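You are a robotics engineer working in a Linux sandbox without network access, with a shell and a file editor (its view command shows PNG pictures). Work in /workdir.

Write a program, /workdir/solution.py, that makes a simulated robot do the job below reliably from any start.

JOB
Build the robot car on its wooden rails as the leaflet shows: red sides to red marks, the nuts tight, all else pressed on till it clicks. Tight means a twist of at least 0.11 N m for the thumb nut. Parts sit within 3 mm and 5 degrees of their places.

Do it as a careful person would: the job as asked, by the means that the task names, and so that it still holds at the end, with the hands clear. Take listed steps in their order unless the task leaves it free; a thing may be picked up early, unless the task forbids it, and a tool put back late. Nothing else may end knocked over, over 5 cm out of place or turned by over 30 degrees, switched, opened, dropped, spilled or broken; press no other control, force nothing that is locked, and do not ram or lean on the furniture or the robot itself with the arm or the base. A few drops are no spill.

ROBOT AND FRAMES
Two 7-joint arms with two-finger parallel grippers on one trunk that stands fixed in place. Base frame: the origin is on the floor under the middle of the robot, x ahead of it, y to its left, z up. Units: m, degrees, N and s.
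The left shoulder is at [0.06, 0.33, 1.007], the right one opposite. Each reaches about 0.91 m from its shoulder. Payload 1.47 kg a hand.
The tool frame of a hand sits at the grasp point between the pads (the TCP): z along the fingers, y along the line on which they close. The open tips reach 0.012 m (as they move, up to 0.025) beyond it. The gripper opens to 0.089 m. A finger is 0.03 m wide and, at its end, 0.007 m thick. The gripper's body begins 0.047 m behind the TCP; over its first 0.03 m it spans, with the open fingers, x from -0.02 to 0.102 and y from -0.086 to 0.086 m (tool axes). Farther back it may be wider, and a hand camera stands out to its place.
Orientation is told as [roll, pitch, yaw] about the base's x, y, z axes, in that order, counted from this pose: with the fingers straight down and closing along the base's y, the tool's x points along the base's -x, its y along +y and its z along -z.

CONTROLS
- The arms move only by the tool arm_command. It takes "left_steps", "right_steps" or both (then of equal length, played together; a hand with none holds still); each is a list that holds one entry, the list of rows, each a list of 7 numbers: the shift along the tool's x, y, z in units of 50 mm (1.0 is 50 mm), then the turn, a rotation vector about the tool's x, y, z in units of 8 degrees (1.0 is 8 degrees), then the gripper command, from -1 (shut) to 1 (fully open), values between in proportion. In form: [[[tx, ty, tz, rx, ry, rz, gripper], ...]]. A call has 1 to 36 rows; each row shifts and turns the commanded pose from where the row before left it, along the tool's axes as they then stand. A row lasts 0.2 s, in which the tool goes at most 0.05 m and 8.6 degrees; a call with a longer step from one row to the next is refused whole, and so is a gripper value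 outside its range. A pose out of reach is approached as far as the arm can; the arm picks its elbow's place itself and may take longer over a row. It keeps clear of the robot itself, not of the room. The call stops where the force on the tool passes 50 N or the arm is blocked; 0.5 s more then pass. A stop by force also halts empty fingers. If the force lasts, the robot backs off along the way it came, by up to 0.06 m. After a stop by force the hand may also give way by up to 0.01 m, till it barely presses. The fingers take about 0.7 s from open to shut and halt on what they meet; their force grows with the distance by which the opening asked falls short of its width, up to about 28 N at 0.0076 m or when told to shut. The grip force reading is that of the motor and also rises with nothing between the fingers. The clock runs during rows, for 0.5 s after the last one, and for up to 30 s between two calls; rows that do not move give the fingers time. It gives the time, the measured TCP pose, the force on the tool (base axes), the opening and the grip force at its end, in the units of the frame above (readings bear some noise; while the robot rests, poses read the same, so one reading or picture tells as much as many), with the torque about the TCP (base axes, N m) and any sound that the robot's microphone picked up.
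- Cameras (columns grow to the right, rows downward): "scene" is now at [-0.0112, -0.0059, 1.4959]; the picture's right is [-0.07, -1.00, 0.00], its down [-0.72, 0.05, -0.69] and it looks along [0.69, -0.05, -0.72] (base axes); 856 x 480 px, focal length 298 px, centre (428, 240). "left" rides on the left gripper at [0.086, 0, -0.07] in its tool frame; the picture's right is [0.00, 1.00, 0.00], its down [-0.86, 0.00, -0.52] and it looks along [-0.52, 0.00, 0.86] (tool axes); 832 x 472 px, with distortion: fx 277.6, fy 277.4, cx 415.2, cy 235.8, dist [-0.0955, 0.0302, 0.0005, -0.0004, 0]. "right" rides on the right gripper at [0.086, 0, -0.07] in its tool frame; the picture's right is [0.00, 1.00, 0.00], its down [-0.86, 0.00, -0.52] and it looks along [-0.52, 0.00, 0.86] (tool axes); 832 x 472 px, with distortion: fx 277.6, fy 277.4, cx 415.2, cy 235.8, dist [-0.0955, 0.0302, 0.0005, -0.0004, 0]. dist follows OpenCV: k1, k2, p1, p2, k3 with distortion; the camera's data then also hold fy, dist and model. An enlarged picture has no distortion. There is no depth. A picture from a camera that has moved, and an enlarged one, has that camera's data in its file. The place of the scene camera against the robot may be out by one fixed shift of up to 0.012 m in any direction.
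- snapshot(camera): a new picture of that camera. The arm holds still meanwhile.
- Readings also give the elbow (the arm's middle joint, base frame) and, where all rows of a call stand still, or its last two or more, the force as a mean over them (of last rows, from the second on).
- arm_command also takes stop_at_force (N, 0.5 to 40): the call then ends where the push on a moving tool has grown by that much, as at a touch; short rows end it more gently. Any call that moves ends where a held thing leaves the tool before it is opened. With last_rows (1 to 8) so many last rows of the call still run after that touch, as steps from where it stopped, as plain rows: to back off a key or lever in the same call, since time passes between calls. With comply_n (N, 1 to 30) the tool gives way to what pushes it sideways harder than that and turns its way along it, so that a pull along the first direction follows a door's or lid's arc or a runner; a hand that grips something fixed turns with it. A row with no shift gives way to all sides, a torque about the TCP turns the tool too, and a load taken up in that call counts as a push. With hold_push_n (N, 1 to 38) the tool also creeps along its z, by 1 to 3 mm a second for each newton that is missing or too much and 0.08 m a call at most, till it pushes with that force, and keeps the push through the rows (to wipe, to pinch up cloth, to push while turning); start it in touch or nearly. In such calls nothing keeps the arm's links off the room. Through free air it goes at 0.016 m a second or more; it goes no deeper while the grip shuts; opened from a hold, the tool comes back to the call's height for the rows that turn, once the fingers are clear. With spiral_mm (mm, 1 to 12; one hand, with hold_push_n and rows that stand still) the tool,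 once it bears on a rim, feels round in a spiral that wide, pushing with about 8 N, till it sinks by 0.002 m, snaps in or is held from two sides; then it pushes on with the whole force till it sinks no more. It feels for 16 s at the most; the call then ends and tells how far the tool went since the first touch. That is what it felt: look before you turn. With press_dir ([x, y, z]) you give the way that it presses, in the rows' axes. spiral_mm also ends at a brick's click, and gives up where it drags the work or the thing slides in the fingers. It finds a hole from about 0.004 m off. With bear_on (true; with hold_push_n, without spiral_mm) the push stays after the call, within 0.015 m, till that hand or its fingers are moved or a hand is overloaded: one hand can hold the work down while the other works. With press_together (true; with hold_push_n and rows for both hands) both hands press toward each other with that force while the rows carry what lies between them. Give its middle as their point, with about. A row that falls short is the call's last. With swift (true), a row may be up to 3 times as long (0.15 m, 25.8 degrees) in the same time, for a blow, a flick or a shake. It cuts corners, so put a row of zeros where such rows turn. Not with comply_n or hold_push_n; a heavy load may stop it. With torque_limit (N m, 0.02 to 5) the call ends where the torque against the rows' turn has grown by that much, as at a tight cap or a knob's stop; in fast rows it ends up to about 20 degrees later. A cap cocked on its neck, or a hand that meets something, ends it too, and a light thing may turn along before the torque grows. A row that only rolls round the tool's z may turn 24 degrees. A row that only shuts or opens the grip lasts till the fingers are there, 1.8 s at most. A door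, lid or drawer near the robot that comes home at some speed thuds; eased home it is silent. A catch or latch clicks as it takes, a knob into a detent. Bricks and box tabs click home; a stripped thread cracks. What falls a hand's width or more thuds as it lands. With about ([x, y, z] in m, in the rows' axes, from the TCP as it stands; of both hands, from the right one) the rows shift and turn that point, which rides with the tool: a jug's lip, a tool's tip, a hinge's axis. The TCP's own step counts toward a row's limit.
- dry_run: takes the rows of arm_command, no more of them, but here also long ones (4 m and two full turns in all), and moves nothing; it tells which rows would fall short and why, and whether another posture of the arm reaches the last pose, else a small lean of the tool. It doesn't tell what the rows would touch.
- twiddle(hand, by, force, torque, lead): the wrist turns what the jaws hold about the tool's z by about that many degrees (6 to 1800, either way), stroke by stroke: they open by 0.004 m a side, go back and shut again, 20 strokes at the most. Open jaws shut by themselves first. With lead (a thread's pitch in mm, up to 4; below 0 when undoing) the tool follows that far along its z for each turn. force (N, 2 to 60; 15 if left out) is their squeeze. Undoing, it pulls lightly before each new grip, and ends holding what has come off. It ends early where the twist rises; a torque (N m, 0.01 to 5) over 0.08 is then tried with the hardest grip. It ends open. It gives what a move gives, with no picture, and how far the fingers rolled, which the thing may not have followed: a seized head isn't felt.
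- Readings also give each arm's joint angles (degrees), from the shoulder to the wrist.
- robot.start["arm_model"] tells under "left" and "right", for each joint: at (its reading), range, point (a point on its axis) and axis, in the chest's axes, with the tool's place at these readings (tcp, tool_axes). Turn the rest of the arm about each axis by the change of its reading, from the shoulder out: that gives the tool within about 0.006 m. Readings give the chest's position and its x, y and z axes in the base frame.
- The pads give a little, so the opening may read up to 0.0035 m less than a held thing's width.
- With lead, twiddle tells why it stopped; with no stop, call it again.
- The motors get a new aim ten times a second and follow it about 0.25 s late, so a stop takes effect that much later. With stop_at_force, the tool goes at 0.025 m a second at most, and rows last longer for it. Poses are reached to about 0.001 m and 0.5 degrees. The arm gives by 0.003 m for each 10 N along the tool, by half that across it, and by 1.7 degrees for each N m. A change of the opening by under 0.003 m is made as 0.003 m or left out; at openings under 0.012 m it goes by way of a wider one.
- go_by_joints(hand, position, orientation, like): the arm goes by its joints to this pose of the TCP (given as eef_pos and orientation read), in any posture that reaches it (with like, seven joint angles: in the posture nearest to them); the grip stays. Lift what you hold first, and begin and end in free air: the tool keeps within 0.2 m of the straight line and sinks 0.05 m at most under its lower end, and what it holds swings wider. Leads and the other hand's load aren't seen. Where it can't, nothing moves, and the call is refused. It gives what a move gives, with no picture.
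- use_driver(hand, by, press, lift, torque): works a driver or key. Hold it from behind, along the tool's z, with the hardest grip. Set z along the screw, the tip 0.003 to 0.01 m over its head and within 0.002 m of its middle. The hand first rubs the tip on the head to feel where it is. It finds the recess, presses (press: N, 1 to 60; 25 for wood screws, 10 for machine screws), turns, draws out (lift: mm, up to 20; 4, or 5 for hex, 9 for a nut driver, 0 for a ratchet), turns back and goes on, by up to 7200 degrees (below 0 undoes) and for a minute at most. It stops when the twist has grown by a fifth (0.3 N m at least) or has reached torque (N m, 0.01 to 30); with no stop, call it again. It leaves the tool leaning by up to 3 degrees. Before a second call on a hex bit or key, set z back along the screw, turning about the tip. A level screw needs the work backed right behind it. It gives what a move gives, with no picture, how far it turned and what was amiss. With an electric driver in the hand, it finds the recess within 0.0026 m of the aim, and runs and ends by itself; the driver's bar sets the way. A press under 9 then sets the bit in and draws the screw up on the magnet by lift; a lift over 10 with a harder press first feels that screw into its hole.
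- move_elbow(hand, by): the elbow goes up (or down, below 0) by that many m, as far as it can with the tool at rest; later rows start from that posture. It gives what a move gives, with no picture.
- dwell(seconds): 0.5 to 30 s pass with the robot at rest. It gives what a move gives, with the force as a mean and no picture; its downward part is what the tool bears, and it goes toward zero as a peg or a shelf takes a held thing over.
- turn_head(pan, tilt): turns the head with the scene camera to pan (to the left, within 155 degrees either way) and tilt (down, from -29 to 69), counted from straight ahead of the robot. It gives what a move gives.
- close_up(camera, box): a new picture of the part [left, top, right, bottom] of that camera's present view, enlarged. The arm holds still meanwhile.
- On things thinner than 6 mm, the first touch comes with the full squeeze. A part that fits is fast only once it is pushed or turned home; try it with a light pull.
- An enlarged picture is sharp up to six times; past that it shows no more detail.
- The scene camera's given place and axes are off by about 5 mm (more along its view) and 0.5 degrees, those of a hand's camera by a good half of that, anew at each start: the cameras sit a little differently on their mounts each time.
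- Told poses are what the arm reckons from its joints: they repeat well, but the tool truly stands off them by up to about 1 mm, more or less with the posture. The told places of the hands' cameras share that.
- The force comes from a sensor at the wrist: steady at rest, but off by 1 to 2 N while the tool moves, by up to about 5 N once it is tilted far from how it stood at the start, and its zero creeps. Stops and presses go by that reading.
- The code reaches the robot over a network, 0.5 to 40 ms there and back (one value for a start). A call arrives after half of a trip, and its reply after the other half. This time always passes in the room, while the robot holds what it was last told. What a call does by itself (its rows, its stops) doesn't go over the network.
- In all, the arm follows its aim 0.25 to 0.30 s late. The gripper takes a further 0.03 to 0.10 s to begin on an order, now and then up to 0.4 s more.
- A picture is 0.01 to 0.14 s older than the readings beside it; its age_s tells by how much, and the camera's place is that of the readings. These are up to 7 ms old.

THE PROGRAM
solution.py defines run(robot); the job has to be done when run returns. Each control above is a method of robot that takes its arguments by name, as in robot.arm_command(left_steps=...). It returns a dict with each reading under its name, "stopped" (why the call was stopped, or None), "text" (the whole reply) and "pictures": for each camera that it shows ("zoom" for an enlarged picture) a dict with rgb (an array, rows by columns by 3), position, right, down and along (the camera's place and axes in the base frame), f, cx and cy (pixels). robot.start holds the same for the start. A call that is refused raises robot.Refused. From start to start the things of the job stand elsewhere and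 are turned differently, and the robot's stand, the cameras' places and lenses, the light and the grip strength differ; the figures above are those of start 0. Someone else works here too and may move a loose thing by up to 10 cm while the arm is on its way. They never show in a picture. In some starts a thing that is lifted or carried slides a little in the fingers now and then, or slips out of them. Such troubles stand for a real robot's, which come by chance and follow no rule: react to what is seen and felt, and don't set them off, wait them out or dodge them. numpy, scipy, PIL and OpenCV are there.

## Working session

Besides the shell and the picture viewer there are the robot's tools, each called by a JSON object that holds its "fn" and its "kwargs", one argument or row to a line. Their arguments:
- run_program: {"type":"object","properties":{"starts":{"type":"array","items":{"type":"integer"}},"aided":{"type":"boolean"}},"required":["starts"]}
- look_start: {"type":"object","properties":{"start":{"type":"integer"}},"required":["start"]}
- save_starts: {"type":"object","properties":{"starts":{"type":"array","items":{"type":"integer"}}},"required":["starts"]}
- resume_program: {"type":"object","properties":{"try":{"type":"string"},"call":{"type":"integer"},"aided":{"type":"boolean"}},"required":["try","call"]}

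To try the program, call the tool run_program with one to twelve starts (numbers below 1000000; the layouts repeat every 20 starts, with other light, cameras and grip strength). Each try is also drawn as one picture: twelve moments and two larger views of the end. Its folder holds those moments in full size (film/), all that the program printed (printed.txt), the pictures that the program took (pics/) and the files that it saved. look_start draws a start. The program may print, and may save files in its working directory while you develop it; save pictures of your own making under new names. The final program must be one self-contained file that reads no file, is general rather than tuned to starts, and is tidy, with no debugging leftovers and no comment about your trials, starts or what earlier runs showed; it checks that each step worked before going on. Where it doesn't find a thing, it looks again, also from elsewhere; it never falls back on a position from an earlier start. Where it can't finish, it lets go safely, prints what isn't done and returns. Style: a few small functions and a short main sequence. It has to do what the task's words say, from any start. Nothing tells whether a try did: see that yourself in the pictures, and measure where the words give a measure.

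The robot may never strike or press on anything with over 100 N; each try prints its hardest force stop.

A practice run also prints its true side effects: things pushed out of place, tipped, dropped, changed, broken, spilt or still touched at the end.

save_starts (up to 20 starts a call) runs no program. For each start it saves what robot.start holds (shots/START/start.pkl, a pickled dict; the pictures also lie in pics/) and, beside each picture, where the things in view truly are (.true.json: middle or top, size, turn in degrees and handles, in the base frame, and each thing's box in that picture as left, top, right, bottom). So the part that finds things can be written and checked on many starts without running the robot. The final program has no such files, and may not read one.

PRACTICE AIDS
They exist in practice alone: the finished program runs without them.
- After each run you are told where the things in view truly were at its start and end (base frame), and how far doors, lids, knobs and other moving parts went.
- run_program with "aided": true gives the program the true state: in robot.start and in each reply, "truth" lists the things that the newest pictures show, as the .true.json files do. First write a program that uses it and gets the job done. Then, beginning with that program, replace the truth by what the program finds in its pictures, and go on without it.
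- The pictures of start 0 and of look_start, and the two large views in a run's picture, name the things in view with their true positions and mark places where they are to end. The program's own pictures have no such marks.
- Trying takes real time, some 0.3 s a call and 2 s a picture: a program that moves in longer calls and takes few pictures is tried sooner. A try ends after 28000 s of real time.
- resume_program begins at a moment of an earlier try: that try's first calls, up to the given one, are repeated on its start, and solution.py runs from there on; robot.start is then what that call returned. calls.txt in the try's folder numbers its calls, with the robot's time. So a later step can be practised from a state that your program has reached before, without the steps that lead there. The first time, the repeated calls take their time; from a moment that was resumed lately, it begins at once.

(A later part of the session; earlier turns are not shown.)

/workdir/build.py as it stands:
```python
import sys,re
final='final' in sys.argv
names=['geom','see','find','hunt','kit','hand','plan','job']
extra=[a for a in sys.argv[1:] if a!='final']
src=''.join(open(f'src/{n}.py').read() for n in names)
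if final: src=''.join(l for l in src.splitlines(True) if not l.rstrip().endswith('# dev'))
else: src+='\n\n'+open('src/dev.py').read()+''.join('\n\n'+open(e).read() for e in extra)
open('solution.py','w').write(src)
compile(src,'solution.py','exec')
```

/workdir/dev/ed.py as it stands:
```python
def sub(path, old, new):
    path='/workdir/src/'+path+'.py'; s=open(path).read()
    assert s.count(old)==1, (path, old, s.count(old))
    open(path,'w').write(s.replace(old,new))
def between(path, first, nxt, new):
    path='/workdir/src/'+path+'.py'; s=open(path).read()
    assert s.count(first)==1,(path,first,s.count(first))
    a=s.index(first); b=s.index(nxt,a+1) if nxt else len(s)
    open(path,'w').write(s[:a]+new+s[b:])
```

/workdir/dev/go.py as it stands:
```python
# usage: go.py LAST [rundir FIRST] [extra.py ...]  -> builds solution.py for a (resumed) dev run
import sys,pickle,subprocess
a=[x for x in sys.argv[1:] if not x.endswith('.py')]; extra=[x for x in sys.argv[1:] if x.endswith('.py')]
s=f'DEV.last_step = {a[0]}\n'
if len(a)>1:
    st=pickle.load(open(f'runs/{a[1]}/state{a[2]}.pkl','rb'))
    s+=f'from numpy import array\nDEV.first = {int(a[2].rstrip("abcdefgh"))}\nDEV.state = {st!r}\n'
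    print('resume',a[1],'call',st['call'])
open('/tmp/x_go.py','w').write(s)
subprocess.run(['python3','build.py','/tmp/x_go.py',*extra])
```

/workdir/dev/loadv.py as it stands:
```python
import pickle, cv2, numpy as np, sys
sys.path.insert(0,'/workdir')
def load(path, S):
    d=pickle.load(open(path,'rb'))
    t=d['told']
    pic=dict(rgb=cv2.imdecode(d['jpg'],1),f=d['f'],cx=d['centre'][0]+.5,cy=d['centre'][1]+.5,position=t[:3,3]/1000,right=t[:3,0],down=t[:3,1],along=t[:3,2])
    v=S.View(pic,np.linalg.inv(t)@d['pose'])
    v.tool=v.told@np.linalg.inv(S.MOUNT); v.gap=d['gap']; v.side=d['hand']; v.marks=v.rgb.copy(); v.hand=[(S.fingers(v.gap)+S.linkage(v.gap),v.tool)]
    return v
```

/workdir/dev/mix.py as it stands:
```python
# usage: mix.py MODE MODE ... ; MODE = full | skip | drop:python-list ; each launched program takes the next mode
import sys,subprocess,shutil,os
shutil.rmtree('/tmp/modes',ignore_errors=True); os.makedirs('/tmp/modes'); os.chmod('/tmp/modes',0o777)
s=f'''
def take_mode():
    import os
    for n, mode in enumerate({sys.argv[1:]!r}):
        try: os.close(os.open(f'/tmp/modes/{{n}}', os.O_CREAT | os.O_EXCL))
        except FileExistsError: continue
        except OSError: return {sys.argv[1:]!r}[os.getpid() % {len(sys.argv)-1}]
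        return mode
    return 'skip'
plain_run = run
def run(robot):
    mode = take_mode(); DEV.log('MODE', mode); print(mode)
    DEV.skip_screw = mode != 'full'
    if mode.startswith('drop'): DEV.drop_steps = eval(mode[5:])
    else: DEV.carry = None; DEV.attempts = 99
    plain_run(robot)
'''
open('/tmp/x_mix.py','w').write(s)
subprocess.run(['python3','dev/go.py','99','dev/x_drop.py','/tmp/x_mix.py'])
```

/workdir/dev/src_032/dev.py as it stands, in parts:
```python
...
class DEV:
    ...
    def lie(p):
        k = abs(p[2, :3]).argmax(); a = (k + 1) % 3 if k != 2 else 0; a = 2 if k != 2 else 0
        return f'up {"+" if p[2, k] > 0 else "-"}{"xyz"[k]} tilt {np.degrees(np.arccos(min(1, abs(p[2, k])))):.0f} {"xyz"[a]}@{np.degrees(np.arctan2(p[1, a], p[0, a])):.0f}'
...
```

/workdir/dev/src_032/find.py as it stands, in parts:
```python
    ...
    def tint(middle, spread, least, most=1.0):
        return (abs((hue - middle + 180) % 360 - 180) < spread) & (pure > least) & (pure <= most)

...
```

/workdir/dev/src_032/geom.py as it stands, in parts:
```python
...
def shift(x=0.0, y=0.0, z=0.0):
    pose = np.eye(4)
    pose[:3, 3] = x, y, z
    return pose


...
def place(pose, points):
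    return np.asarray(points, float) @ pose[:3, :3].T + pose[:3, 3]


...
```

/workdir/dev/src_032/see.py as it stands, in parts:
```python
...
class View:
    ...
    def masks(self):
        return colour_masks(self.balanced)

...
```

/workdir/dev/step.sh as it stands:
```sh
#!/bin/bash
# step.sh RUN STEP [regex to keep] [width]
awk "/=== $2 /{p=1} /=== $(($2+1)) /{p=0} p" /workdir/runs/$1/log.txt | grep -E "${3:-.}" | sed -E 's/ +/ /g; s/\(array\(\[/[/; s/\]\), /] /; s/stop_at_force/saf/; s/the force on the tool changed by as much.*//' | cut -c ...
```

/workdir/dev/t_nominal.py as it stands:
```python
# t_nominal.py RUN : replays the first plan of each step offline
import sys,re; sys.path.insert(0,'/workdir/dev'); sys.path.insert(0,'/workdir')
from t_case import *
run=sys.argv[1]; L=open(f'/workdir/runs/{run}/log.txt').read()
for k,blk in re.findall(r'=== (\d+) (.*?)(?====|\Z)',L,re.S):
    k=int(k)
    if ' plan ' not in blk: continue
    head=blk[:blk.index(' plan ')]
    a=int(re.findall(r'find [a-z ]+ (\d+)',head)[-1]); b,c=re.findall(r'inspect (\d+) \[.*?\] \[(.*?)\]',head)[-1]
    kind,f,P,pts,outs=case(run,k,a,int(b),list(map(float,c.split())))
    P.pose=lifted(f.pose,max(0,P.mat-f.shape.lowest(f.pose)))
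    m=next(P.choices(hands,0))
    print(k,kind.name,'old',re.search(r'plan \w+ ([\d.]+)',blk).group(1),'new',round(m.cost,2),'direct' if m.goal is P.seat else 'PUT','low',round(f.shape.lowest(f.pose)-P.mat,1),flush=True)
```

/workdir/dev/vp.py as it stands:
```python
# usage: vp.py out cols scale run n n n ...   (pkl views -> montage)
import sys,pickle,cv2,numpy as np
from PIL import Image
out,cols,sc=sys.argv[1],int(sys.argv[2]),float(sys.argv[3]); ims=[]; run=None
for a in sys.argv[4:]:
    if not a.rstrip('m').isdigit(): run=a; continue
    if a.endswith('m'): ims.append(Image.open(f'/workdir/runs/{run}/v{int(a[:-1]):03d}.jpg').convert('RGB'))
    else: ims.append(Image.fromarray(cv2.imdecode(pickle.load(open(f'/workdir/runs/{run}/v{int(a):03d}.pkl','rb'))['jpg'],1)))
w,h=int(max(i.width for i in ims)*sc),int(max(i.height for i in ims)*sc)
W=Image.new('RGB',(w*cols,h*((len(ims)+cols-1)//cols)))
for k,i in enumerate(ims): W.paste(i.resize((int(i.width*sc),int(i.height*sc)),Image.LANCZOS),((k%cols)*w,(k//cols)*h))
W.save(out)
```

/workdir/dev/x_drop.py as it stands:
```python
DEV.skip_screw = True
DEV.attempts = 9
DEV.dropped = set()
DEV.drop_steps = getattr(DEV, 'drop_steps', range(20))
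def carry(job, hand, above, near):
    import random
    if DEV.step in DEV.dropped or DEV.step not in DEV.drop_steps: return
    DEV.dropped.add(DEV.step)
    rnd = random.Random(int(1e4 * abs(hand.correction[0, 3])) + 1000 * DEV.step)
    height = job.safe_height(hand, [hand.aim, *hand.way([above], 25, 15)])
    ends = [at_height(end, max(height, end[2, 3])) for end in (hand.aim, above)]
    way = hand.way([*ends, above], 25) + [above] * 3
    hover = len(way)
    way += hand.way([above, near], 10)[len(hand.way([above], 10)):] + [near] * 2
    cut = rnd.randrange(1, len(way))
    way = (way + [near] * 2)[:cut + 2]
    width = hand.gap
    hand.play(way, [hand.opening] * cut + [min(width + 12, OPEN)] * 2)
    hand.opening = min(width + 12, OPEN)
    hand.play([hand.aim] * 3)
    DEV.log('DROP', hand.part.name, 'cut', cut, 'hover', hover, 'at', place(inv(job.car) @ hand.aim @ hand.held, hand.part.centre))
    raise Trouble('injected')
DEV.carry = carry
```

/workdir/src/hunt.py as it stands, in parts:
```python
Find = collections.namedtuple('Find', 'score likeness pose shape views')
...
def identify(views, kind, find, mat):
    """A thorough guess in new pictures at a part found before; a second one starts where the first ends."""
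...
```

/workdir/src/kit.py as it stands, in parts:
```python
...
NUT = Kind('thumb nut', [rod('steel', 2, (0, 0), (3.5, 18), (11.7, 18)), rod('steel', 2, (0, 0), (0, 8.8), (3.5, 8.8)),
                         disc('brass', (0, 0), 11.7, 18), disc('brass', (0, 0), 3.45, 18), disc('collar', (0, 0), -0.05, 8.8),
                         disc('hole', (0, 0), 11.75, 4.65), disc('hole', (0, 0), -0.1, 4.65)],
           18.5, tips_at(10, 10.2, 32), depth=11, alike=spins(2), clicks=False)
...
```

```bash
cd /workdir && for r in 46 48; do echo $r; sh dev/step.sh 032_start$r 15 'find|inspect|TROUBLE|DROP|plan' 170 | head -40; done
```

```text
46
[1337] find thumb nut 243 17 0.67[ 797. -135. 758.] 0.66[ 806. -106. 829.] 0.62[812. -81. 824.] 0.50[ 894. -187. 758.]
[1347] inspect 245 [0.71, 0.84, 0.8] [ 797.98 -132.59 757.29] up -z tilt 0 x@133 0.79
[1347] plan right 9.45 w 17.91 at (796,-139,781 lean 30 yaw 73 roll 0) to [ 620. , -215.14] 'up -z tilt 0 x@90') (613,-215,780 lean 30 yaw 0 roll 0)
[1362] TROUBLE thumb nut something is in the way to the thumb nut
[1366] find thumb nut 250 24 0.64[ 797. -135. 756.] 0.57[ 875. -263. 780.] 0.57[805. -12. 837.] 0.48[ 528. -376. 818.]
[1387] inspect 252 [0.69, 0.84, 0.79] [ 797.75 -132.52 756.85] up -z tilt 0 x@178 0.79
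[1387] plan right 9.86 w 17.91 at (788,-149,776 lean 68 yaw 58 roll -0) to [ 580. , -136.68] 'up -y tilt 0 z@120') (589,-153,778 lean -23 yaw -60 roll -0)
[1401] TROUBLE thumb nut something is in the way to the thumb nut
[1404] find thumb nut 257 21 0.71[ 797. -134. 757.] 0.52[ 840. -268. 835.] 0.61[816. 8. 816.] 0.52[ 519. -432. 790.]
[1424] inspect 259 [0.69, 0.86, 0.81] [ 797.81 -132.57 755.51] up -z tilt 0 x@134 0.8
[1424] plan right 11.06 w 17.91 at (794,-145,779 lean 53 yaw 74 roll 0) to [ 600. , -176.47] 'up -y tilt 0 z@150') (621,-188,772 lean -38 yaw -30 roll -0)
[1438] TROUBLE thumb nut something is in the way to the thumb nut
[1441] find thumb nut 264 24 0.68[ 796. -134. 758.] 0.72[675. 13. 818.] 0.60[815. 8. 815.] 0.54[ 896. -269. 759.]
[1461] inspect 266 [0.7, 0.86, 0.78] [ 797.63 -132.76 755.67] up -z tilt 0 x@133 0.8
[1461] plan right 11.08 w 17.91 at (787,-149,774 lean 68 yaw 58 roll 0) to [ 600. , -176.14] 'up -y tilt 0 z@150') (616,-186,778 lean -23 yaw -30 roll -0)
[1474] TROUBLE thumb nut something is in the way to the thumb nut
[1478] find thumb nut 271 23 0.66[ 797. -134. 757.] 0.71[ 881. -135. 774.] 0.61[808. -5. 830.] 0.41[ 546. -225. 823.]
[1496] inspect 273 [0.69, 0.87, 0.8] [ 797.58 -132.36 756.53] up -z tilt 0 x@133 0.81
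[1496] plan right 10.99 w 17.91 at (795,-140,779 lean -23 yaw -107 roll -0) to [ 620. , -216.42] 'up -z tilt 0 x@120') (624,-224,779 lean -22 yaw -60 roll -0)
[1518] TROUBLE thumb nut the part has slipped out of the fingers
[1525] find thumb nut 278 19 0.98[ 625. -196. 757.] 0.85[675. 4. 827.] 0.59[ 534. -420. 835.] 0.50[ 540. -241. 805.]
[1542] inspect 280 [0.73, 0.86, 0.8] [ 624.23 -194.78 756.97] up -z tilt 0 x@136 0.8
[1542] plan right 7.95 w 17.91 at (628,-208,779 lean 53 yaw 106 roll 0) to [ 600. , -156.58] 'up -y tilt 0 z@120') (611,-175,773 lean -38 yaw -60 roll -0)
[1578] find thumb nut 284 21 0.67[ 595. -161. 758.] 0.70[813. 3. 821.] 0.43[ 546. -183. 806.] 0.59[ 895. -266. 761.]
[1590] inspect 286 [0.36, 0.63, 0.59] [ 596.36 -160.7 759.63] up -x tilt 0 z@119 0.57
[1590] plan right 5.04 w 11.9 at (600,-159,783 lean 15 yaw 29 roll -0) to [ 600. , -156.58] 'up -x tilt 0 z@60') (604,-159,783 lean 15 yaw -30 roll -0)
[1619] find thumb nut 290 19 0.74[ 598. -156. 758.] 0.44[ 554. -169. 840.] 0.61[ 868. -264. 792.] 0.59[ 538. -345. 802.]
[1630] inspect 292 [0.39, 0.56, 0.5] [ 599.54 -156.21 759.5 ] up +y tilt 0 z@59 0.5
[1637] inspect 294 [0.14, 0.24, 0.29] [ 535. -234.27 809.35] up +x tilt 35 z@180 0.29
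[1645] inspect 296 [0.21, 0.38, 0.36] [ 909.74 -267. 759.89] up -y tilt 0 z@93 0.32
[1653] inspect 298 [0.14, 0.25, 0.24] [ 537.63 -357.34 757.77] up +y tilt 0 z@0 0.19
[1658] find thumb nut 300 62 0.77[ 599. -154. 761.] 0.93[618. 226. 790.] 0.79[901. 145. 761.] 0.77[917. 23. 784.]
[1685] inspect 302 [0.42, 0.42, 0.49] [ 600.25 -156.87 760.04] up +y tilt 7 z@60 0.49
[1695] inspect 304 [0.41, 0.5, 0.55] [620.2 237.84 774.03] up +y tilt 26 z@-89 0.55
[1695] plan left 4.29 w 17.91 at (622,210,782 lean -40 yaw -88 roll 4) to [580. , 123.42] 'up +z tilt 0 x@0') (565,123,781 lean 68 yaw 0 roll 0)
[1707] TROUBLE thumb nut the thumb nut has moved
[1712] find thumb nut 309 23 0.81[ 598. -154. 760.] 0.81[676. 14. 817.] 0.66[519. 17. 803.] 0.55[ 547. -204. 810.]
[1731] inspect 311 [0.41, 0.53, 0.53] [ 600.57 -156.37 758.54] up +x tilt 4 z@58 0.53
[1741] inspect 313 [0.2, 0.25, 0.67] [670.95 -10.08 832.93] up +z tilt 3 x@168 0.67
[1748] inspect 315 [0.17, 0.28, 0.28] [523.04 26.49 814.37] up +x tilt 8 z@179 0.29
48
[2392] find thumb nut 395 18 0.83[ 750. -369. 756.] 0.77[676. -25. 813.] 0.65[801. -94. 831.] 0.70[675. -2. 838.]
[2400] inspect 397 [0.75, 0.74, 0.68] [ 749.61 -368.56 756.69] up +z tilt 0 x@-80 0.67
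[2400] plan right 0.01 w 18.5 at (746,-368,782 lean 32 yaw -5 roll 0) to seat (670,-98,854 lean 32 yaw 0 roll 0)
[2417] DROP thumb nut cut 22 hover 20 at [-47. -45. 58.85]
[2417] TROUBLE thumb nut injected
[2423] find thumb nut 402 16 0.87[677. -83. 816.] 0.70[ 680. -149. 784.] 0.81[678. 16. 818.] 0.70[820. -72. 813.]
[2438] inspect 404 [0.19, 0.2, 0.66] [672.81 -98.1 832.91] up +z tilt 7 x@-16 0.66
[2438] plan right 2.92 w 17.91 at (654,-100,853 lean 10 yaw -1 roll -7) to [ 580. , -133.59] 'up +z tilt 0 x@0') (562,-134,778 lean 7 yaw 0 roll 0)
[2470] find thumb nut 408 15 0.92[ 581. -134. 758.] 0.75[801. -93. 832.] 0.77[812. -79. 825.] 0.67[803. -13. 842.]
[2479] inspect 410 [0.77, 0.75, 0.69] [ 579.76 -133.65 757.63] up +z tilt 0 x@96 0.69
[2479] plan right 0.5 w 18.5 at (578,-131,783 lean 32 yaw -54 roll 0) to seat (671,-99,856 lean 32 yaw 0 roll 0)
```

```bash
cd /workdir && python3 dev/vp.py /tmp/a.png 3 0.6 032_start46 286m 287m 292m 293m 311m 312m
```

```text
(no output)
```

View /tmp/a.png

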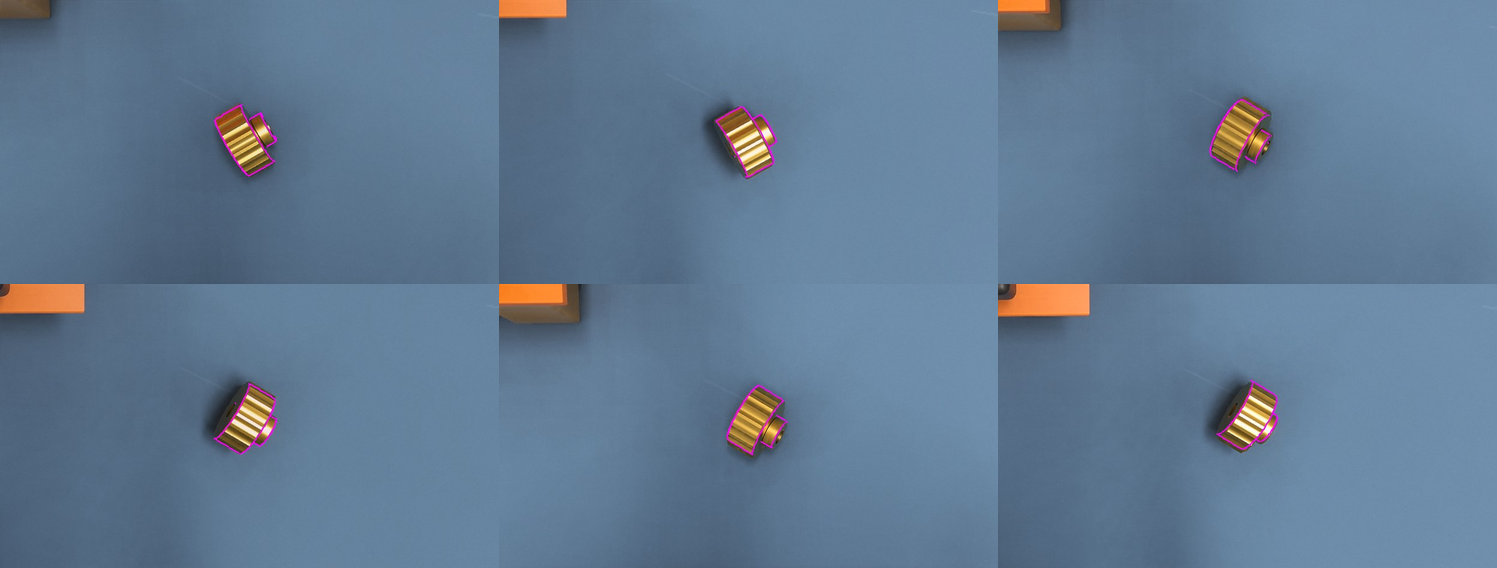

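```bash
cd /workdir && cat > /tmp/t.py <<'EOF'
import sys,re; sys.path.insert(0,'/workdir/dev'); sys.path.insert(0,'/workdir')
from t_case import *
for b,c in (286,(596,-160,760)),(292,(599,-156,760)),(302,(600,-156,760)),(311,(600,-156,759)),(304,(620,238,774)),(294,(535,-234,809)),(296,(909,-267,760)),(298,(537,-357,757)),(315,(523,26,814)):
    views=[load(f'/workdir/runs/032_start46/v{n:03d}.pkl',S) for n in (b,b+1)]
    f=identify(views,NUT,Find(0,0,shift(*np.array(c)-NUT.centre),NUT,views[:1]),751)
    print(b,round(f.likeness,2),DEV.lie(f.pose),place(f.pose,NUT.centre))
EOF
python3 /tmp/t.py > /tmp/o1.txt
python3 - <<'EOF'
import sys; sys.path.insert(0,'/workdir/dev')
from ed import sub, between
sub('see',"steel = 0.7 + 0.3 * self.masks['grey'] - 0.6 * self.masks['black']","steel = 0.7 + 0.3 * (self.masks['grey'] | self.masks['gold']) - 0.6 * self.masks['black']")
sub('see',"'mat': tint(208, 14, 0.27, 0.62), 'wood': tint(38, 9, 0.25, 0.56)}","'mat': tint(208, 14, 0.27, 0.62), 'wood': tint(38, 9, 0.25, 0.56), 'gold': tint(44, 10, 0.3)}")
sub('hunt','''        names, areas = np.unique(''','''        if np.mean(colour[colour != 'mat'] == 'steel') > 0.7:
            colour[colour != 'mat'] = 'steel'  # from the side, the ends of a metal part mirror the ground
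        names, areas = np.unique(''')
EOF
python3 build.py; python3 /tmp/t.py > /tmp/o2.txt; paste /tmp/o1.txt /tmp/o2.txt; python3 dev/bench.py 'nut|spacer|motor$'
```

```text
286 0.55 up -x tilt 0 z@119 [ 596.39 -160.66  759.65]	
292 0.51 up -x tilt 0 z@60 [ 600.04 -156.46  758.68]	
302 0.36 up -z tilt 0 x@5 [ 600.1  -154.61  757.36]	
311 0.51 up -x tilt 0 z@61 [ 600.36 -156.44  758.57]	
304 0.54 up -y tilt 19 z@-90 [620.37 237.68 773.53]	
294 0.29 up -x tilt 28 z@179 [ 534.94 -232.38  809.93]	
296 0.32 up -y tilt 0 z@94 [ 909.66 -266.94  760.15]	
298 0.29 up -y tilt 41 z@-0 [ 534.85 -338.33  771.47]	
315 0.32 up +y tilt 5 z@1 [532.06  20.82 770.4 ]	Traceback (most recent call last):
  File "<stdin>", line 4, in <module>
  File "/workdir/dev/ed.py", line 3, in sub
    assert s.count(old)==1, (path, old, s.count(old))
           ^^^^^^^^^^^^^^^
AssertionError: ('/workdir/src/see.py', "'mat': tint(208, 14, 0.27, 0.62), 'wood': tint(38, 9, 0.25, 0.56)}", 0)
Traceback (most recent call last):
  File "/tmp/t.py", line 5, in <module>
    f=identify(views,NUT,Find(0,0,shift(*np.array(c)-NUT.centre),NUT,views[:1]),751)
  File "/workdir/solution.py", line 514, in identify
    again = guess(views, kind, rays, mat, heights, effort)
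  File "/workdir/solution.py", line 502, in guess
    likeness, pose = shape.hunt(views, rays, turns, mat + np.array(floors), spread)
                     ~~~~~~~~~~^^^^^^^^^^^^^^^^^^^^^^^^^^^^^^^^^^^^^^^^^^^^^^^^^^^^
  File "/workdir/solution.py", line 455, in hunt
    scores = rate(poses, step)
  File "/workdir/solution.py", line 449, in rate
    return np.mean([self.likeness(view, poses, 0.5 + 4 * step) for view in views], axis=0)
                    ~~~~~~~~~~~~~^^^^^^^^^^^^^^^^^^^^^^^^^^^^^
  File "/workdir/solution.py", line 420, in likeness
    shares = view.at(view.layers, patches.reshape(-1, 8, 10, 2), colours[..., None]) @ np.full(10, 0.1, np.float32)
                     ^^^^^^^^^^^
  File "/workdir/solution.py", line 208, in layers
    steel = 0.7 + 0.3 * (self.masks['grey'] | self.masks['gold']) - 0.6 * self.masks['black']
                                              ~~~~~~~~~~^^^^^^^^
KeyError: 'gold'
multiprocessing.pool.RemoteTraceback: 
"""
Traceback (most recent call last):
  File "/workdir/dev/bench.py", line 15, in one
    import types; _,sc,p,sh,_=identify(views,kind,Find(0,0,shift(*mid-kind.centre),kind,[types.SimpleNamespace(pose=shift(*eye))]),c['mat']); DEV.guess1=''
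                              ~~~~~~~~^^^^^^^^^^^^^^^^^^^^^^^^^^^^^^^^^^^^^^^^^^^^^^^^^^^^^^^^^^^^^^^^^^^^^^^^^^^^^^^^^^^^^^^^^^^^^^^^^^^^^^
  File "/workdir/solution.py", line 514, in identify
    again = guess(views, kind, rays, mat, heights, effort)
  File "/workdir/solution.py", line 502, in guess
    likeness, pose = shape.hunt(views, rays, turns, mat + np.array(floors), spread)
                     ~~~~~~~~~~^^^^^^^^^^^^^^^^^^^^^^^^^^^^^^^^^^^^^^^^^^^^^^^^^^^^
  File "/workdir/solution.py", line 455, in hunt
    scores = rate(poses, step)
  File "/workdir/solution.py", line 449, in rate
    return np.mean([self.likeness(view, poses, 0.5 + 4 * step) for view in views], axis=0)
                    ~~~~~~~~~~~~~^^^^^^^^^^^^^^^^^^^^^^^^^^^^^
  File "/workdir/solution.py", line 420, in likeness
    shares = view.at(view.layers, patches.reshape(-1, 8, 10, 2), colours[..., None]) @ np.full(10, 0.1, np.float32)
                     ^^^^^^^^^^^
  File "/workdir/solution.py", line 208, in layers
    steel = 0.7 + 0.3 * (self.masks['grey'] | self.masks['gold']) - 0.6 * self.masks['black']
                                              ~~~~~~~~~~^^^^^^^^
KeyError: 'gold'
"""

The above exception was the direct cause of the following exception:

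Traceback (most recent call last):
  File "/workdir/dev/bench.py", line 22, in <module>
    with Pool(2) as P_: R=P_.map(one,names,chunksize=6)
                          ~~~~~~^^^^^^^^^^^^^^^^^^^^^^^
KeyError: 'gold'
```

```bash
cd /workdir && python3 - <<'EOF'
import sys; sys.path.insert(0,'/workdir/dev')
from ed import sub, between
sub('find',"'mat': tint(208, 14, 0.27, 0.62), 'wood': tint(38, 9, 0.25, 0.56)}","'mat': tint(208, 14, 0.27, 0.62), 'wood': tint(38, 9, 0.25, 0.56), 'gold': tint(44, 10, 0.3)}")
sub('hunt','''        names, areas = np.unique(''','''        if np.mean(colour[colour != 'mat'] == 'steel') > 0.7:
            colour[colour != 'mat'] = 'steel'  # from the side, the ends of a metal part mirror the ground
        names, areas = np.unique(''')
EOF
python3 build.py; python3 /tmp/t.py > /tmp/o2.txt; paste /tmp/o1.txt /tmp/o2.txt; python3 dev/bench.py 'nut|spacer|motor$'
```

```text
286 0.55 up -x tilt 0 z@119 [ 596.39 -160.66  759.65]	286 0.77 up -y tilt 0 z@120 [ 596.29 -160.59  759.  ]
292 0.51 up -x tilt 0 z@60 [ 600.04 -156.46  758.68]	292 0.72 up -x tilt 0 z@59 [ 600.45 -156.58  758.5 ]
302 0.36 up -z tilt 0 x@5 [ 600.1  -154.61  757.36]	302 0.7 up +x tilt 0 z@57 [ 600.19 -156.66  758.68]
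311 0.51 up -x tilt 0 z@61 [ 600.36 -156.44  758.57]	311 0.71 up -x tilt 0 z@61 [ 599.7  -156.11  758.76]
304 0.54 up -y tilt 19 z@-90 [620.37 237.68 773.53]	304 0.55 up -x tilt 21 z@-90 [620.57 237.7  771.59]
294 0.29 up -x tilt 28 z@179 [ 534.94 -232.38  809.93]	294 0.29 up +x tilt 2 z@180 [ 534.83 -234.94  809.71]
296 0.32 up -y tilt 0 z@94 [ 909.66 -266.94  760.15]	296 0.32 up -y tilt 0 z@94 [ 909.56 -267.    760.65]
298 0.29 up -y tilt 41 z@-0 [ 534.85 -338.33  771.47]	298 0.29 up +x tilt 11 z@-179 [ 529.96 -365.87  811.58]
315 0.32 up +y tilt 5 z@1 [532.06  20.82 770.4 ]	315 0.3 up -y tilt 26 z@-3 [531.62  -1.81 770.73]
    25_16:1       right motor   0.54 err 2.0  [0.62, 0.6, 0.55] up +z tilt 0 x@-0 | up +z tilt 3 x@-1 t 4
    25_11:7       spacer        0.68 err 0.2  [0.72, 0.74, 0.66] up -z tilt 0 x@41 | up +z tilt 0 x@0 t 4
    25_17:7       spacer        0.66 err 0.3  [0.74, 0.72, 0.63] up +z tilt 0 x@-25 | up +z tilt 0 x@0 t 3
    29_4:7:68     spacer        0.67 err 0.3  [0.72, 0.73, 0.65] up -z tilt 0 x@62 | up +z tilt 0 x@0 t 3
BAD 25_11:8       spacer        0.65 err 49.1  [0.73, 0.54, 0.51] up +z tilt 0 x@99 | up -x tilt 1 z@-104 t 5
    25_16:8       spacer        0.64 err 0.2  [0.72, 0.72, 0.63] up +z tilt 0 x@-37 | up +z tilt 0 x@0 t 2
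BAD 25_8:8        spacer        0.58 err 11.7  [0.46, 0.46, 0.58] up -z tilt 18 x@-142 | up +z tilt 0 x@0 t 2
    29_4:8:76     spacer        0.65 err 0.1  [0.73, 0.72, 0.61] up +z tilt 0 x@114 | up +z tilt 0 x@0 t 2
    25_17:9       spacer        0.68 err 0.4  [0.76, 0.73, 0.63] up +z tilt 0 x@-46 | up +z tilt 0 x@0 t 2
    29_4:9:84     spacer        0.66 err 0.1  [0.74, 0.72, 0.67] up +z tilt 0 x@-9 | up +z tilt 0 x@0 t 2
    25_16:10      spacer        0.58 err 0.9  [0.18, 0.64, 0.61] up +y tilt 0 z@-8 | up -y tilt 0 z@172 t 3
    29_4:10:92    spacer        0.68 err 0.3  [0.73, 0.74, 0.62] up -z tilt 0 x@3 | up +z tilt 0 x@0 t 3
    25_12:15      thumb nut     0.67 err 0.4  [0.75, 0.73, 0.67] up +z tilt 0 x@-62 | up +z tilt 0 x@0 t 2
24 bad 2
```

```bash
cd /workdir && python3 dev/mix.py full full full 'drop:range(0,20,2)' 'drop:range(1,20,2)' 'drop:range(0,20,2)' 'drop:range(1,20,2)'
```

```text
(no output)
```

{"fn": "run_program", "kwargs": {
  "starts": [51,52,53,54,55,56,57]
}}

```text
start 51: the program ran to its end; ended at 1822 s after 1071 calls; force stops 0; side effects: none; picture: runs/036_start51/film.png
truly, at the start (base frame, m): gear motor middle [0.607, 0.085, 0.762], turned 177.0 degrees; gear motor middle [0.606, -0.195, 0.762], turned 3.0 degrees; long spacer middle [0.712, 0.08, 0.769], turned -90.0 degrees; long spacer middle [0.712, -0.19, 0.769], turned -90.0 degrees; long spacer middle [0.712, 0.13, 0.769], turned -90.0 degrees; long spacer middle [0.712, -0.24, 0.769], turned -90.0 degrees; upper deck middle [0.774, 0.235, 0.77], turned -90.0 degrees; motor strap middle [0.587, 0.15, 0.763], turned -90.0 degrees; motor strap middle [0.587, -0.26, 0.763], turned -90.0 degrees; green power pack middle [0.652, -0.27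, 0.765], turned -90.0 degrees; motor driver unit middle [0.652, 0.16, 0.764], turned -90.0 degrees; headlight bar middle [0.586, -0.355, 0.764], turned -90.0 degrees; thumb nut middle [0.747, -0.32, 0.757], turned -90.0 degrees; thumb nut middle [0.747, -0.37, 0.757], turned -90.0 degrees; thumb nut middle [0.697, -0.32, 0.757], turned -90.0 degrees; thumb nut middle [0.697, -0.37, 0.757], turned -90.0 degrees
truly, at the end (base frame, m): gear motor middle [0.757, -0.014, 0.795], turned 91.0 degrees; gear motor middle [0.757, -0.095, 0.795], turned 90.0 degrees; long spacer middle [0.673, -0.01, 0.802], turned -89.0 degrees; long spacer middle [0.673, -0.1, 0.802], turned -90.0 degrees; long spacer middle [0.801, -0.016, 0.802], turned -64.0 degrees; long spacer middle [0.801, -0.092, 0.802], turned -90.0 degrees; upper deck middle [0.736, -0.055, 0.827], turned -90.0 degrees; motor strap middle [0.759, -0.02, 0.798], turned -90.0 degrees; motor strap middle [0.759, -0.09, 0.798], turned -90.0 degrees; green power pack middle [0.703, -0.055, 0.799], turned -90.0 degrees; motor driver unit middle [0.668, -0.055, 0.799], turned -90.0 degrees; headlight bar middle [0.636, -0.055, 0.798], turned -90.0 degrees; thumb nut middle [0.801, -0.092, 0.829], turned -138.0 degrees; thumb nut middle [0.673, -0.01, 0.829], turned -132.0 degrees; thumb nut middle [0.801, -0.016, 0.829], turned -135.0 degrees; thumb nut middle [0.673, -0.1, 0.829], turned -147.0 degrees
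full

start 52: the program ran to its end; ended at 1956 s after 1087 calls; force stops 4, the hardest at 50 N; side effects: none; picture: runs/036_start52/film.png
truly, at the start (base frame, m): gear motor middle [0.607, 0.085, 0.762], turned 177.0 degrees; gear motor middle [0.606, -0.195, 0.762], turned 3.0 degrees; long spacer middle [0.712, 0.08, 0.769], turned -90.0 degrees; long spacer middle [0.712, -0.19, 0.769], turned -90.0 degrees; long spacer middle [0.712, 0.13, 0.769], turned -90.0 degrees; long spacer middle [0.712, -0.24, 0.769], turned -90.0 degrees; upper deck middle [0.774, 0.235, 0.77], turned -90.0 degrees; motor strap middle [0.587, 0.15, 0.763], turned -90.0 degrees; motor strap middle [0.587, -0.26, 0.763], turned -90.0 degrees; green power pack middle [0.652, -0.27, 0.765], turned -90.0 degrees; motor driver unit middle [0.652, 0.16, 0.764], turned -90.0 degrees; headlight bar middle [0.586, -0.355, 0.764], turned -90.0 degrees; thumb nut middle [0.747, -0.32, 0.757], turned -90.0 degrees; thumb nut middle [0.747, -0.37, 0.757], turned -90.0 degrees; thumb nut middle [0.697, -0.32, 0.757], turned -90.0 degrees; thumb nut middle [0.697, -0.37, 0.757], turned -90.0 degrees
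truly, at the end (base frame, m): gear motor middle [0.759, -0.008, 0.795], turned 91.0 degrees; gear motor middle [0.76, -0.084, 0.804], turned -66.0 degrees; long spacer middle [0.676, -0.004, 0.802], turned -90.0 degrees; long spacer middle [0.676, -0.094, 0.802], turned -94.0 degrees; long spacer middle [0.804, -0.011, 0.802], turned -84.0 degrees; long spacer middle [0.804, -0.086, 0.802], turned -135.0 degrees; upper deck middle [0.741, -0.048, 0.828], turned -90.0 degrees; motor strap middle [0.762, -0.014, 0.798], turned -90.0 degrees; motor strap middle [0.734, -0.087, 0.79], turned -82.0 degrees; green power pack middle [0.706, -0.049, 0.799], turned -90.0 degrees; motor driver unit middle [0.671, -0.049, 0.799], turned -90.0 degrees; headlight bar middle [0.639, -0.049, 0.798], turned -90.0 degrees; thumb nut middle [0.676, -0.004, 0.833], turned -70.0 degrees; thumb nut middle [0.691, 0.048, 0.761], turned 45.0 degrees; thumb nut middle [0.804, -0.01, 0.833], turned -72.0 degrees; thumb nut middle [0.845, -0.007, 0.757], turned -120.0 degrees
drop:range(0,20,2)
FAILED 19 right wheel too many attempts

start 53: the program ran to its end; ended at 1378 s after 814 calls; force stops 0; side effects: none; picture: runs/036_start53/film.png
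truly, at the start (base frame, m): gear motor middle [0.607, 0.085, 0.762], turned 177.0 degrees; gear motor middle [0.606, -0.195, 0.762], turned 3.0 degrees; long spacer middle [0.712, 0.08, 0.769], turned -90.0 degrees; long spacer middle [0.712, -0.19, 0.769], turned -90.0 degrees; long spacer middle [0.712, 0.13, 0.769], turned -90.0 degrees; long spacer middle [0.712, -0.24, 0.769], turned -90.0 degrees; upper deck middle [0.774, 0.235, 0.77], turned -90.0 degrees; motor strap middle [0.587, 0.15, 0.763], turned -90.0 degrees; motor strap middle [0.587, -0.26, 0.763], turned -90.0 degrees; green power pack middle [0.652, -0.27, 0.765], turned -90.0 degrees; motor driver unit middle [0.652, 0.16, 0.764], turned -90.0 degrees; headlight bar middle [0.586, -0.355, 0.764], turned -90.0 degrees; thumb nut middle [0.747, -0.32, 0.757], turned -90.0 degrees; thumb nut middle [0.747, -0.37, 0.757], turned -90.0 degrees; thumb nut middle [0.697, -0.32, 0.757], turned -90.0 degrees; thumb nut middle [0.697, -0.37, 0.757], turned -90.0 degrees
truly, at the end (base frame, m): gear motor middle [0.756, -0.013, 0.795], turned 90.0 degrees; gear motor middle [0.757, -0.094, 0.795], turned 90.0 degrees; long spacer middle [0.673, -0.01, 0.802], turned -87.0 degrees; long spacer middle [0.673, -0.1, 0.802], turned -115.0 degrees; long spacer middle [0.8, -0.016, 0.802], turned -95.0 degrees; long spacer middle [0.801, -0.092, 0.802], turned -133.0 degrees; upper deck middle [0.737, -0.055, 0.828], turned -90.0 degrees; motor strap middle [0.758, -0.019, 0.798], turned -90.0 degrees; motor strap middle [0.759, -0.089, 0.798], turned -90.0 degrees; green power pack middle [0.703, -0.054, 0.799], turned -90.0 degrees; motor driver unit middle [0.668, -0.055, 0.799], turned -90.0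 degrees; headlight bar middle [0.635, -0.055, 0.798], turned -90.0 degrees; thumb nut middle [0.673, -0.1, 0.833], turned -97.0 degrees; thumb nut middle [0.672, -0.01, 0.833], turned -132.0 degrees; thumb nut middle [0.801, -0.092, 0.833], turned -93.0 degrees; thumb nut middle [0.8, -0.016, 0.833], turned -25.0 degrees
drop:range(0,20,2)

start 54: the program ran to its end; ended at 1837 s after 1069 calls; force stops 1, the hardest at 50 N; side effects: none; picture: runs/036_start54/film.png
truly, at the start (base frame, m): gear motor middle [0.607, 0.085, 0.762], turned 177.0 degrees; gear motor middle [0.606, -0.195, 0.762], turned 3.0 degrees; long spacer middle [0.712, 0.08, 0.769], turned -90.0 degrees; long spacer middle [0.712, -0.19, 0.769], turned -90.0 degrees; long spacer middle [0.712, 0.13, 0.769], turned -90.0 degrees; long spacer middle [0.712, -0.24, 0.769], turned -90.0 degrees; upper deck middle [0.774, 0.235, 0.77], turned -90.0 degrees; motor strap middle [0.587, 0.15, 0.763], turned -90.0 degrees; motor strap middle [0.587, -0.26, 0.763], turned -90.0 degrees; green power pack middle [0.652, -0.27, 0.765], turned -90.0 degrees; motor driver unit middle [0.652, 0.16, 0.764], turned -90.0 degrees; headlight bar middle [0.586, -0.355, 0.764], turned -90.0 degrees; thumb nut middle [0.747, -0.32, 0.757], turned -90.0 degrees; thumb nut middle [0.747, -0.37, 0.757], turned -90.0 degrees; thumb nut middle [0.697, -0.32, 0.757], turned -90.0 degrees; thumb nut middle [0.697, -0.37, 0.757], turned -90.0 degrees
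truly, at the end (base frame, m): gear motor middle [0.756, -0.016, 0.795], turned 91.0 degrees; gear motor middle [0.756, -0.096, 0.795], turned 90.0 degrees; long spacer middle [0.672, -0.011, 0.802], turned -90.0 degrees; long spacer middle [0.672, -0.102, 0.802], turned -102.0 degrees; long spacer middle [0.8, -0.018, 0.802], turned -91.0 degrees; long spacer middle [0.8, -0.094, 0.802], turned -85.0 degrees; upper deck middle [0.736, -0.057, 0.827], turned -90.0 degrees; motor strap middle [0.758, -0.021, 0.798], turned -90.0 degrees; motor strap middle [0.758, -0.091, 0.798], turned -90.0 degrees; green power pack middle [0.702, -0.056, 0.799], turned -90.0 degrees; motor driver unit middle [0.667, -0.056, 0.799], turned -90.0 degrees; headlight bar middle [0.635, -0.056, 0.798], turned -90.0 degrees; thumb nut middle [0.8, -0.094, 0.829], turned -105.0 degrees; thumb nut middle [0.672, -0.101, 0.829], turned -144.0 degrees; thumb nut middle [0.8, -0.018, 0.829], turned -124.0 degrees; thumb nut middle [0.672, -0.011, 0.829], turned -139.0 degrees
full

start 55: the program ran to its end; ended at 1906 s after 1092 calls; force stops 1, the hardest at 50 N; side effects: none; picture: runs/036_start55/film.png
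truly, at the start (base frame, m): gear motor middle [0.607, 0.085, 0.762], turned 177.0 degrees; gear motor middle [0.606, -0.195, 0.762], turned 3.0 degrees; long spacer middle [0.712, 0.08, 0.769], turned -90.0 degrees; long spacer middle [0.712, -0.19, 0.769], turned -90.0 degrees; long spacer middle [0.712, 0.13, 0.769], turned -90.0 degrees; long spacer middle [0.712, -0.24, 0.769], turned -90.0 degrees; upper deck middle [0.774, 0.235, 0.77], turned -90.0 degrees; motor strap middle [0.587, 0.15, 0.763], turned -90.0 degrees; motor strap middle [0.587, -0.26, 0.763], turned -90.0 degrees; green power pack middle [0.652, -0.27, 0.765], turned -90.0 degrees; motor driver unit middle [0.652, 0.16, 0.764], turned -90.0 degrees; headlight bar middle [0.586, -0.355, 0.764], turned -90.0 degrees; thumb nut middle [0.747, -0.32, 0.757], turned -90.0 degrees; thumb nut middle [0.747, -0.37, 0.757], turned -90.0 degrees; thumb nut middle [0.697, -0.32, 0.757], turned -90.0 degrees; thumb nut middle [0.697, -0.37, 0.757], turned -90.0 degrees
truly, at the end (base frame, m): gear motor middle [0.757, -0.012, 0.795], turned 90.0 degrees; gear motor middle [0.758, -0.093, 0.795], turned 89.0 degrees; long spacer middle [0.673, -0.008, 0.802], turned -85.0 degrees; long spacer middle [0.674, -0.098, 0.802], turned -99.0 degrees; long spacer middle [0.802, -0.015, 0.802], turned -92.0 degrees; long spacer middle [0.802, -0.09, 0.802], turned -85.0 degrees; upper deck middle [0.737, -0.054, 0.827], turned -90.0 degrees; motor strap middle [0.76, -0.018, 0.798], turned -90.0 degrees; motor strap middle [0.76, -0.088, 0.798], turned -90.0 degrees; green power pack middle [0.704, -0.053, 0.799], turned -90.0 degrees; motor driver unit middle [0.669, -0.053, 0.799], turned -90.0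 degrees; headlight bar middle [0.637, -0.054, 0.798], turned -90.0 degrees; thumb nut middle [0.802, -0.09, 0.829], turned -124.0 degrees; thumb nut middle [0.674, -0.098, 0.829], turned -144.0 degrees; thumb nut middle [0.802, -0.014, 0.829], turned -142.0 degrees; thumb nut middle [0.674, -0.008, 0.829], turned -128.0 degrees
full

start 56: the program ran to its end; ended at 2010 s after 1022 calls; force stops 1, the hardest at 50 N; side effects: none; picture: runs/036_start56/film.png
truly, at the start (base frame, m): gear motor middle [0.607, 0.085, 0.762], turned 177.0 degrees; gear motor middle [0.606, -0.195, 0.762], turned 3.0 degrees; long spacer middle [0.712, 0.08, 0.769], turned -90.0 degrees; long spacer middle [0.712, -0.19, 0.769], turned -90.0 degrees; long spacer middle [0.712, 0.13, 0.769], turned -90.0 degrees; long spacer middle [0.712, -0.24, 0.769], turned -90.0 degrees; upper deck middle [0.774, 0.235, 0.77], turned -90.0 degrees; motor strap middle [0.587, 0.15, 0.763], turned -90.0 degrees; motor strap middle [0.587, -0.26, 0.763], turned -90.0 degrees; green power pack middle [0.652, -0.27, 0.765], turned -90.0 degrees; motor driver unit middle [0.652, 0.16, 0.764], turned -90.0 degrees; headlight bar middle [0.586, -0.355, 0.764], turned -90.0 degrees; thumb nut middle [0.747, -0.32, 0.757], turned -90.0 degrees; thumb nut middle [0.747, -0.37, 0.757], turned -90.0 degrees; thumb nut middle [0.697, -0.32, 0.757], turned -90.0 degrees; thumb nut middle [0.697, -0.37, 0.757], turned -90.0 degrees
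truly, at the end (base frame, m): gear motor middle [0.756, -0.015, 0.795], turned 91.0 degrees; gear motor middle [0.756, -0.096, 0.795], turned 90.0 degrees; long spacer middle [0.673, -0.011, 0.802], turned -66.0 degrees; long spacer middle [0.673, -0.101, 0.802], turned -110.0 degrees; long spacer middle [0.8, -0.017, 0.802], turned -96.0 degrees; long spacer middle [0.801, -0.094, 0.802], turned -65.0 degrees; upper deck middle [0.737, -0.056, 0.827], turned -90.0 degrees; motor strap middle [0.758, -0.02, 0.798], turned -89.0 degrees; motor strap middle [0.759, -0.09, 0.798], turned -90.0 degrees; green power pack middle [0.702, -0.056, 0.799], turned -90.0 degrees; motor driver unit middle [0.667, -0.056, 0.799], turned -90.0 degrees; headlight bar middle [0.635, -0.056, 0.798], turned -90.0 degrees; thumb nut middle [0.801, -0.093, 0.833], turned -101.0 degrees; thumb nut middle [0.673, -0.101, 0.833], turned 163.0 degrees; thumb nut middle [0.8, -0.017, 0.833], turned -83.0 degrees; thumb nut middle [0.672, -0.011, 0.833], turned -165.0 degrees
drop:range(1,20,2)
FAILED 17 antenna too many attempts

start 57: the program ran to its end; ended at 2138 s after 1135 calls; force stops 0; side effects: none; picture: runs/036_start57/film.png
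truly, at the start (base frame, m): gear motor middle [0.607, 0.085, 0.762], turned 177.0 degrees; gear motor middle [0.606, -0.195, 0.762], turned 3.0 degrees; long spacer middle [0.712, 0.08, 0.769], turned -90.0 degrees; long spacer middle [0.712, -0.19, 0.769], turned -90.0 degrees; long spacer middle [0.712, 0.13, 0.769], turned -90.0 degrees; long spacer middle [0.712, -0.24, 0.769], turned -90.0 degrees; upper deck middle [0.774, 0.235, 0.77], turned -90.0 degrees; motor strap middle [0.587, 0.15, 0.763], turned -90.0 degrees; motor strap middle [0.587, -0.26, 0.763], turned -90.0 degrees; green power pack middle [0.652, -0.27, 0.765], turned -90.0 degrees; motor driver unit middle [0.652, 0.16, 0.764], turned -90.0 degrees; headlight bar middle [0.586, -0.355, 0.764], turned -90.0 degrees; thumb nut middle [0.747, -0.32, 0.757], turned -90.0 degrees; thumb nut middle [0.747, -0.37, 0.757], turned -90.0 degrees; thumb nut middle [0.697, -0.32, 0.757], turned -90.0 degrees; thumb nut middle [0.697, -0.37, 0.757], turned -90.0 degrees
truly, at the end (base frame, m): gear motor middle [0.757, -0.014, 0.795], turned 91.0 degrees; gear motor middle [0.757, -0.095, 0.795], turned 90.0 degrees; long spacer middle [0.802, -0.016, 0.802], turned -75.0 degrees; long spacer middle [0.674, -0.1, 0.802], turned -88.0 degrees; long spacer middle [0.674, -0.01, 0.802], turned -180.0 degrees; long spacer middle [0.802, -0.093, 0.802], turned -90.0 degrees; upper deck middle [0.738, -0.054, 0.827], turned -90.0 degrees; motor strap middle [0.759, -0.019, 0.798], turned -90.0 degrees; motor strap middle [0.76, -0.09, 0.798], turned -90.0 degrees; green power pack middle [0.703, -0.055, 0.799], turned -90.0 degrees; motor driver unit middle [0.668, -0.055, 0.799], turned -90.0 degrees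; headlight bar middle [0.636, -0.055, 0.798], turned -90.0 degrees; thumb nut middle [0.674, -0.1, 0.833], turned -9.0 degrees; thumb nut middle [0.802, -0.092, 0.833], turned -88.0 degrees; thumb nut middle [0.801, -0.016, 0.833], turned -93.0 degrees; thumb nut middle [0.673, -0.01, 0.833], turned -97.0 degrees
drop:range(1,20,2)
solution.py:420: RuntimeWarning: divide by zero encountered in divide
  pixels = seen[:, :2] * (float(view.f) / seen[:, 2:]) + np.float32(view.centre)[:, None]
FAILED 17 antenna too many attempts
```

```bash
cd /workdir; python3 dev/summ.py 036; grep -h "tightness" runs/036_start5[145]/log.txt | sed 's/.*\] //' | tr '\n' ' '; echo; grep -n "50 N\|passed" runs/036*/log.txt | cut -c1-260
```

```text
036_start51 full wall 2626 cpu 192 MB 497
036_start52 drop:range(0,20,2) wall 2409 cpu 531 MB 586
   0 DROP[36 40 57] put moved
   2 DROP[-130 204 56]
   4 DROP[ -53 -167 78]
   6 DROP[-124 -254 75 ] put put
   8 DROP[ 44 -101 81]
   10 DROP[-47 -45 70]
   12 DROP[ 4 -195 70]
   14 DROP[ 10 -219 69]
   15 put
   16 DROP[-105 294 54]
   18 DROP[57 77 85]
   19 reach put noclick noclick put noclick put noclick put noclick put FAILED
036_start53 drop:range(0,20,2) wall 1595 cpu 350 MB 572
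   0 DROP[36 40 40] put
   2 DROP[-62 137 76]
   4 DROP[-22 -23 78] put
   6 DROP[-100 -92 74 ]
   8 DROP[ 7 -165 81] put
   10 DROP[-47 -45 70]
   12 DROP[74 14 69]
   14 DROP[-27 -51 69]
   16 DROP[ 5 0 74 ]
   18 DROP[57 77 11 ]
036_start54 full wall 2664 cpu 209 MB 539
   1 moved
036_start55 full wall 2686 cpu 220 MB 492
036_start56 drop:range(1,20,2) wall 2369 cpu 687 MB 581
   1 DROP[-37 -89 72]
   3 DROP[ 39 -34 76] way moved put
   5 DROP[-52 0 63]
   7 DROP[81 38 70]
   9 DROP[-47 45 70]
   11 DROP[-53 -0 61]
   13 DROP[ 81 -38 58]
   14 SLIP
   15 DROP[-47 -44 69] put
   17 DROP[ 65 -30 102] put put noplace noplace put noplace put noplace put noplace put noplace put FAILED
   19 DROP[ 57 -77 93]
036_start57 drop:range(1,20,2) wall 2448 cpu 700 MB 588
   1 DROP[ 36 -40 74] put put
   3 DROP[ 39 -35 49 ] put
   5 DROP[-52 0 67]
   7 DROP[ 6 163 82 ]
   9 put DROP[-47 45 70]
   11 DROP[-52 0 70]
   13 DROP[ 55 -177 69]
   15 DROP[-46 -45 70] moved put put
   17 DROP[ 65 -30 94] way notin put noplace put noplace put noplace put noplace put noplace put FAILED
   19 DROP[ 57 -77 66]
0.12 0.13 0.15 0.21 0.17 0.05 0.17 0.2 0.2 0.25 0.14 0.2 0.22 0.17 
runs/036_start52/log.txt:483:[1503]     r {} [ 765.3  -127.84  831.5 ] F [ 0.6 -1.8 -2.3] T [-0.14  0.03 -0.06] gap 61.6 in row 4 (left hand): the force on the tool passed its limit at 50  {}
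runs/036_start52/log.txt:535:[1660]     r {} [ 762.74 -121.07  901.38] F [-1.   0.6 -0.8] T [-0.06 -0.16 -0.04] gap 62.1 in row 7 (left hand): the force on the tool passed its limit at 50  {}
runs/036_start52/log.txt:567:[1786]     r {} [ 764.82 -122.24  909.06] F [-0.4  0.1 -1.4] T [-0.02 -0.15 -0.03] gap 62.1 in row 7 (left hand): the force on the tool passed its limit at 50  {}
runs/036_start52/log.txt:600:[1896]     r {} [ 763.72 -121.85  898.72] F [-1.3  0.8 -0.4] T [-0.13 -0.18 -0.06] gap 62.1 in row 7 (left hand): the force on the tool passed its limit at 50  {}
runs/036_start54/log.txt:459:[1821]     r {'stop_at_force': 4} [ 769.29 -136.44  806.41] F [ 0.6 -0.8 -0.2] T [0.09 0.04 0.09] gap 61.7 in row 2 (left hand): the force on the tool passed its limit at 50  {}
runs/036_start55/log.txt:454:[1830]     l {'hold_push_n': 14} [770.17  18.6  805.64] F [-1.   1.3  1.4] T [0.15 0.07 0.  ] gap 61.6 in row 3 (right hand): the force on the tool passed its limit at 50 {}
runs/036_start56/log.txt:532:[1877]     l {} [767.99  14.98 831.3 ] F [-0.3  0.  -0.6] T [ 0.   -0.11 -0.03] gap 68.4 in row 6 (right hand): the force on the tool passed its limit at 50 {}
```

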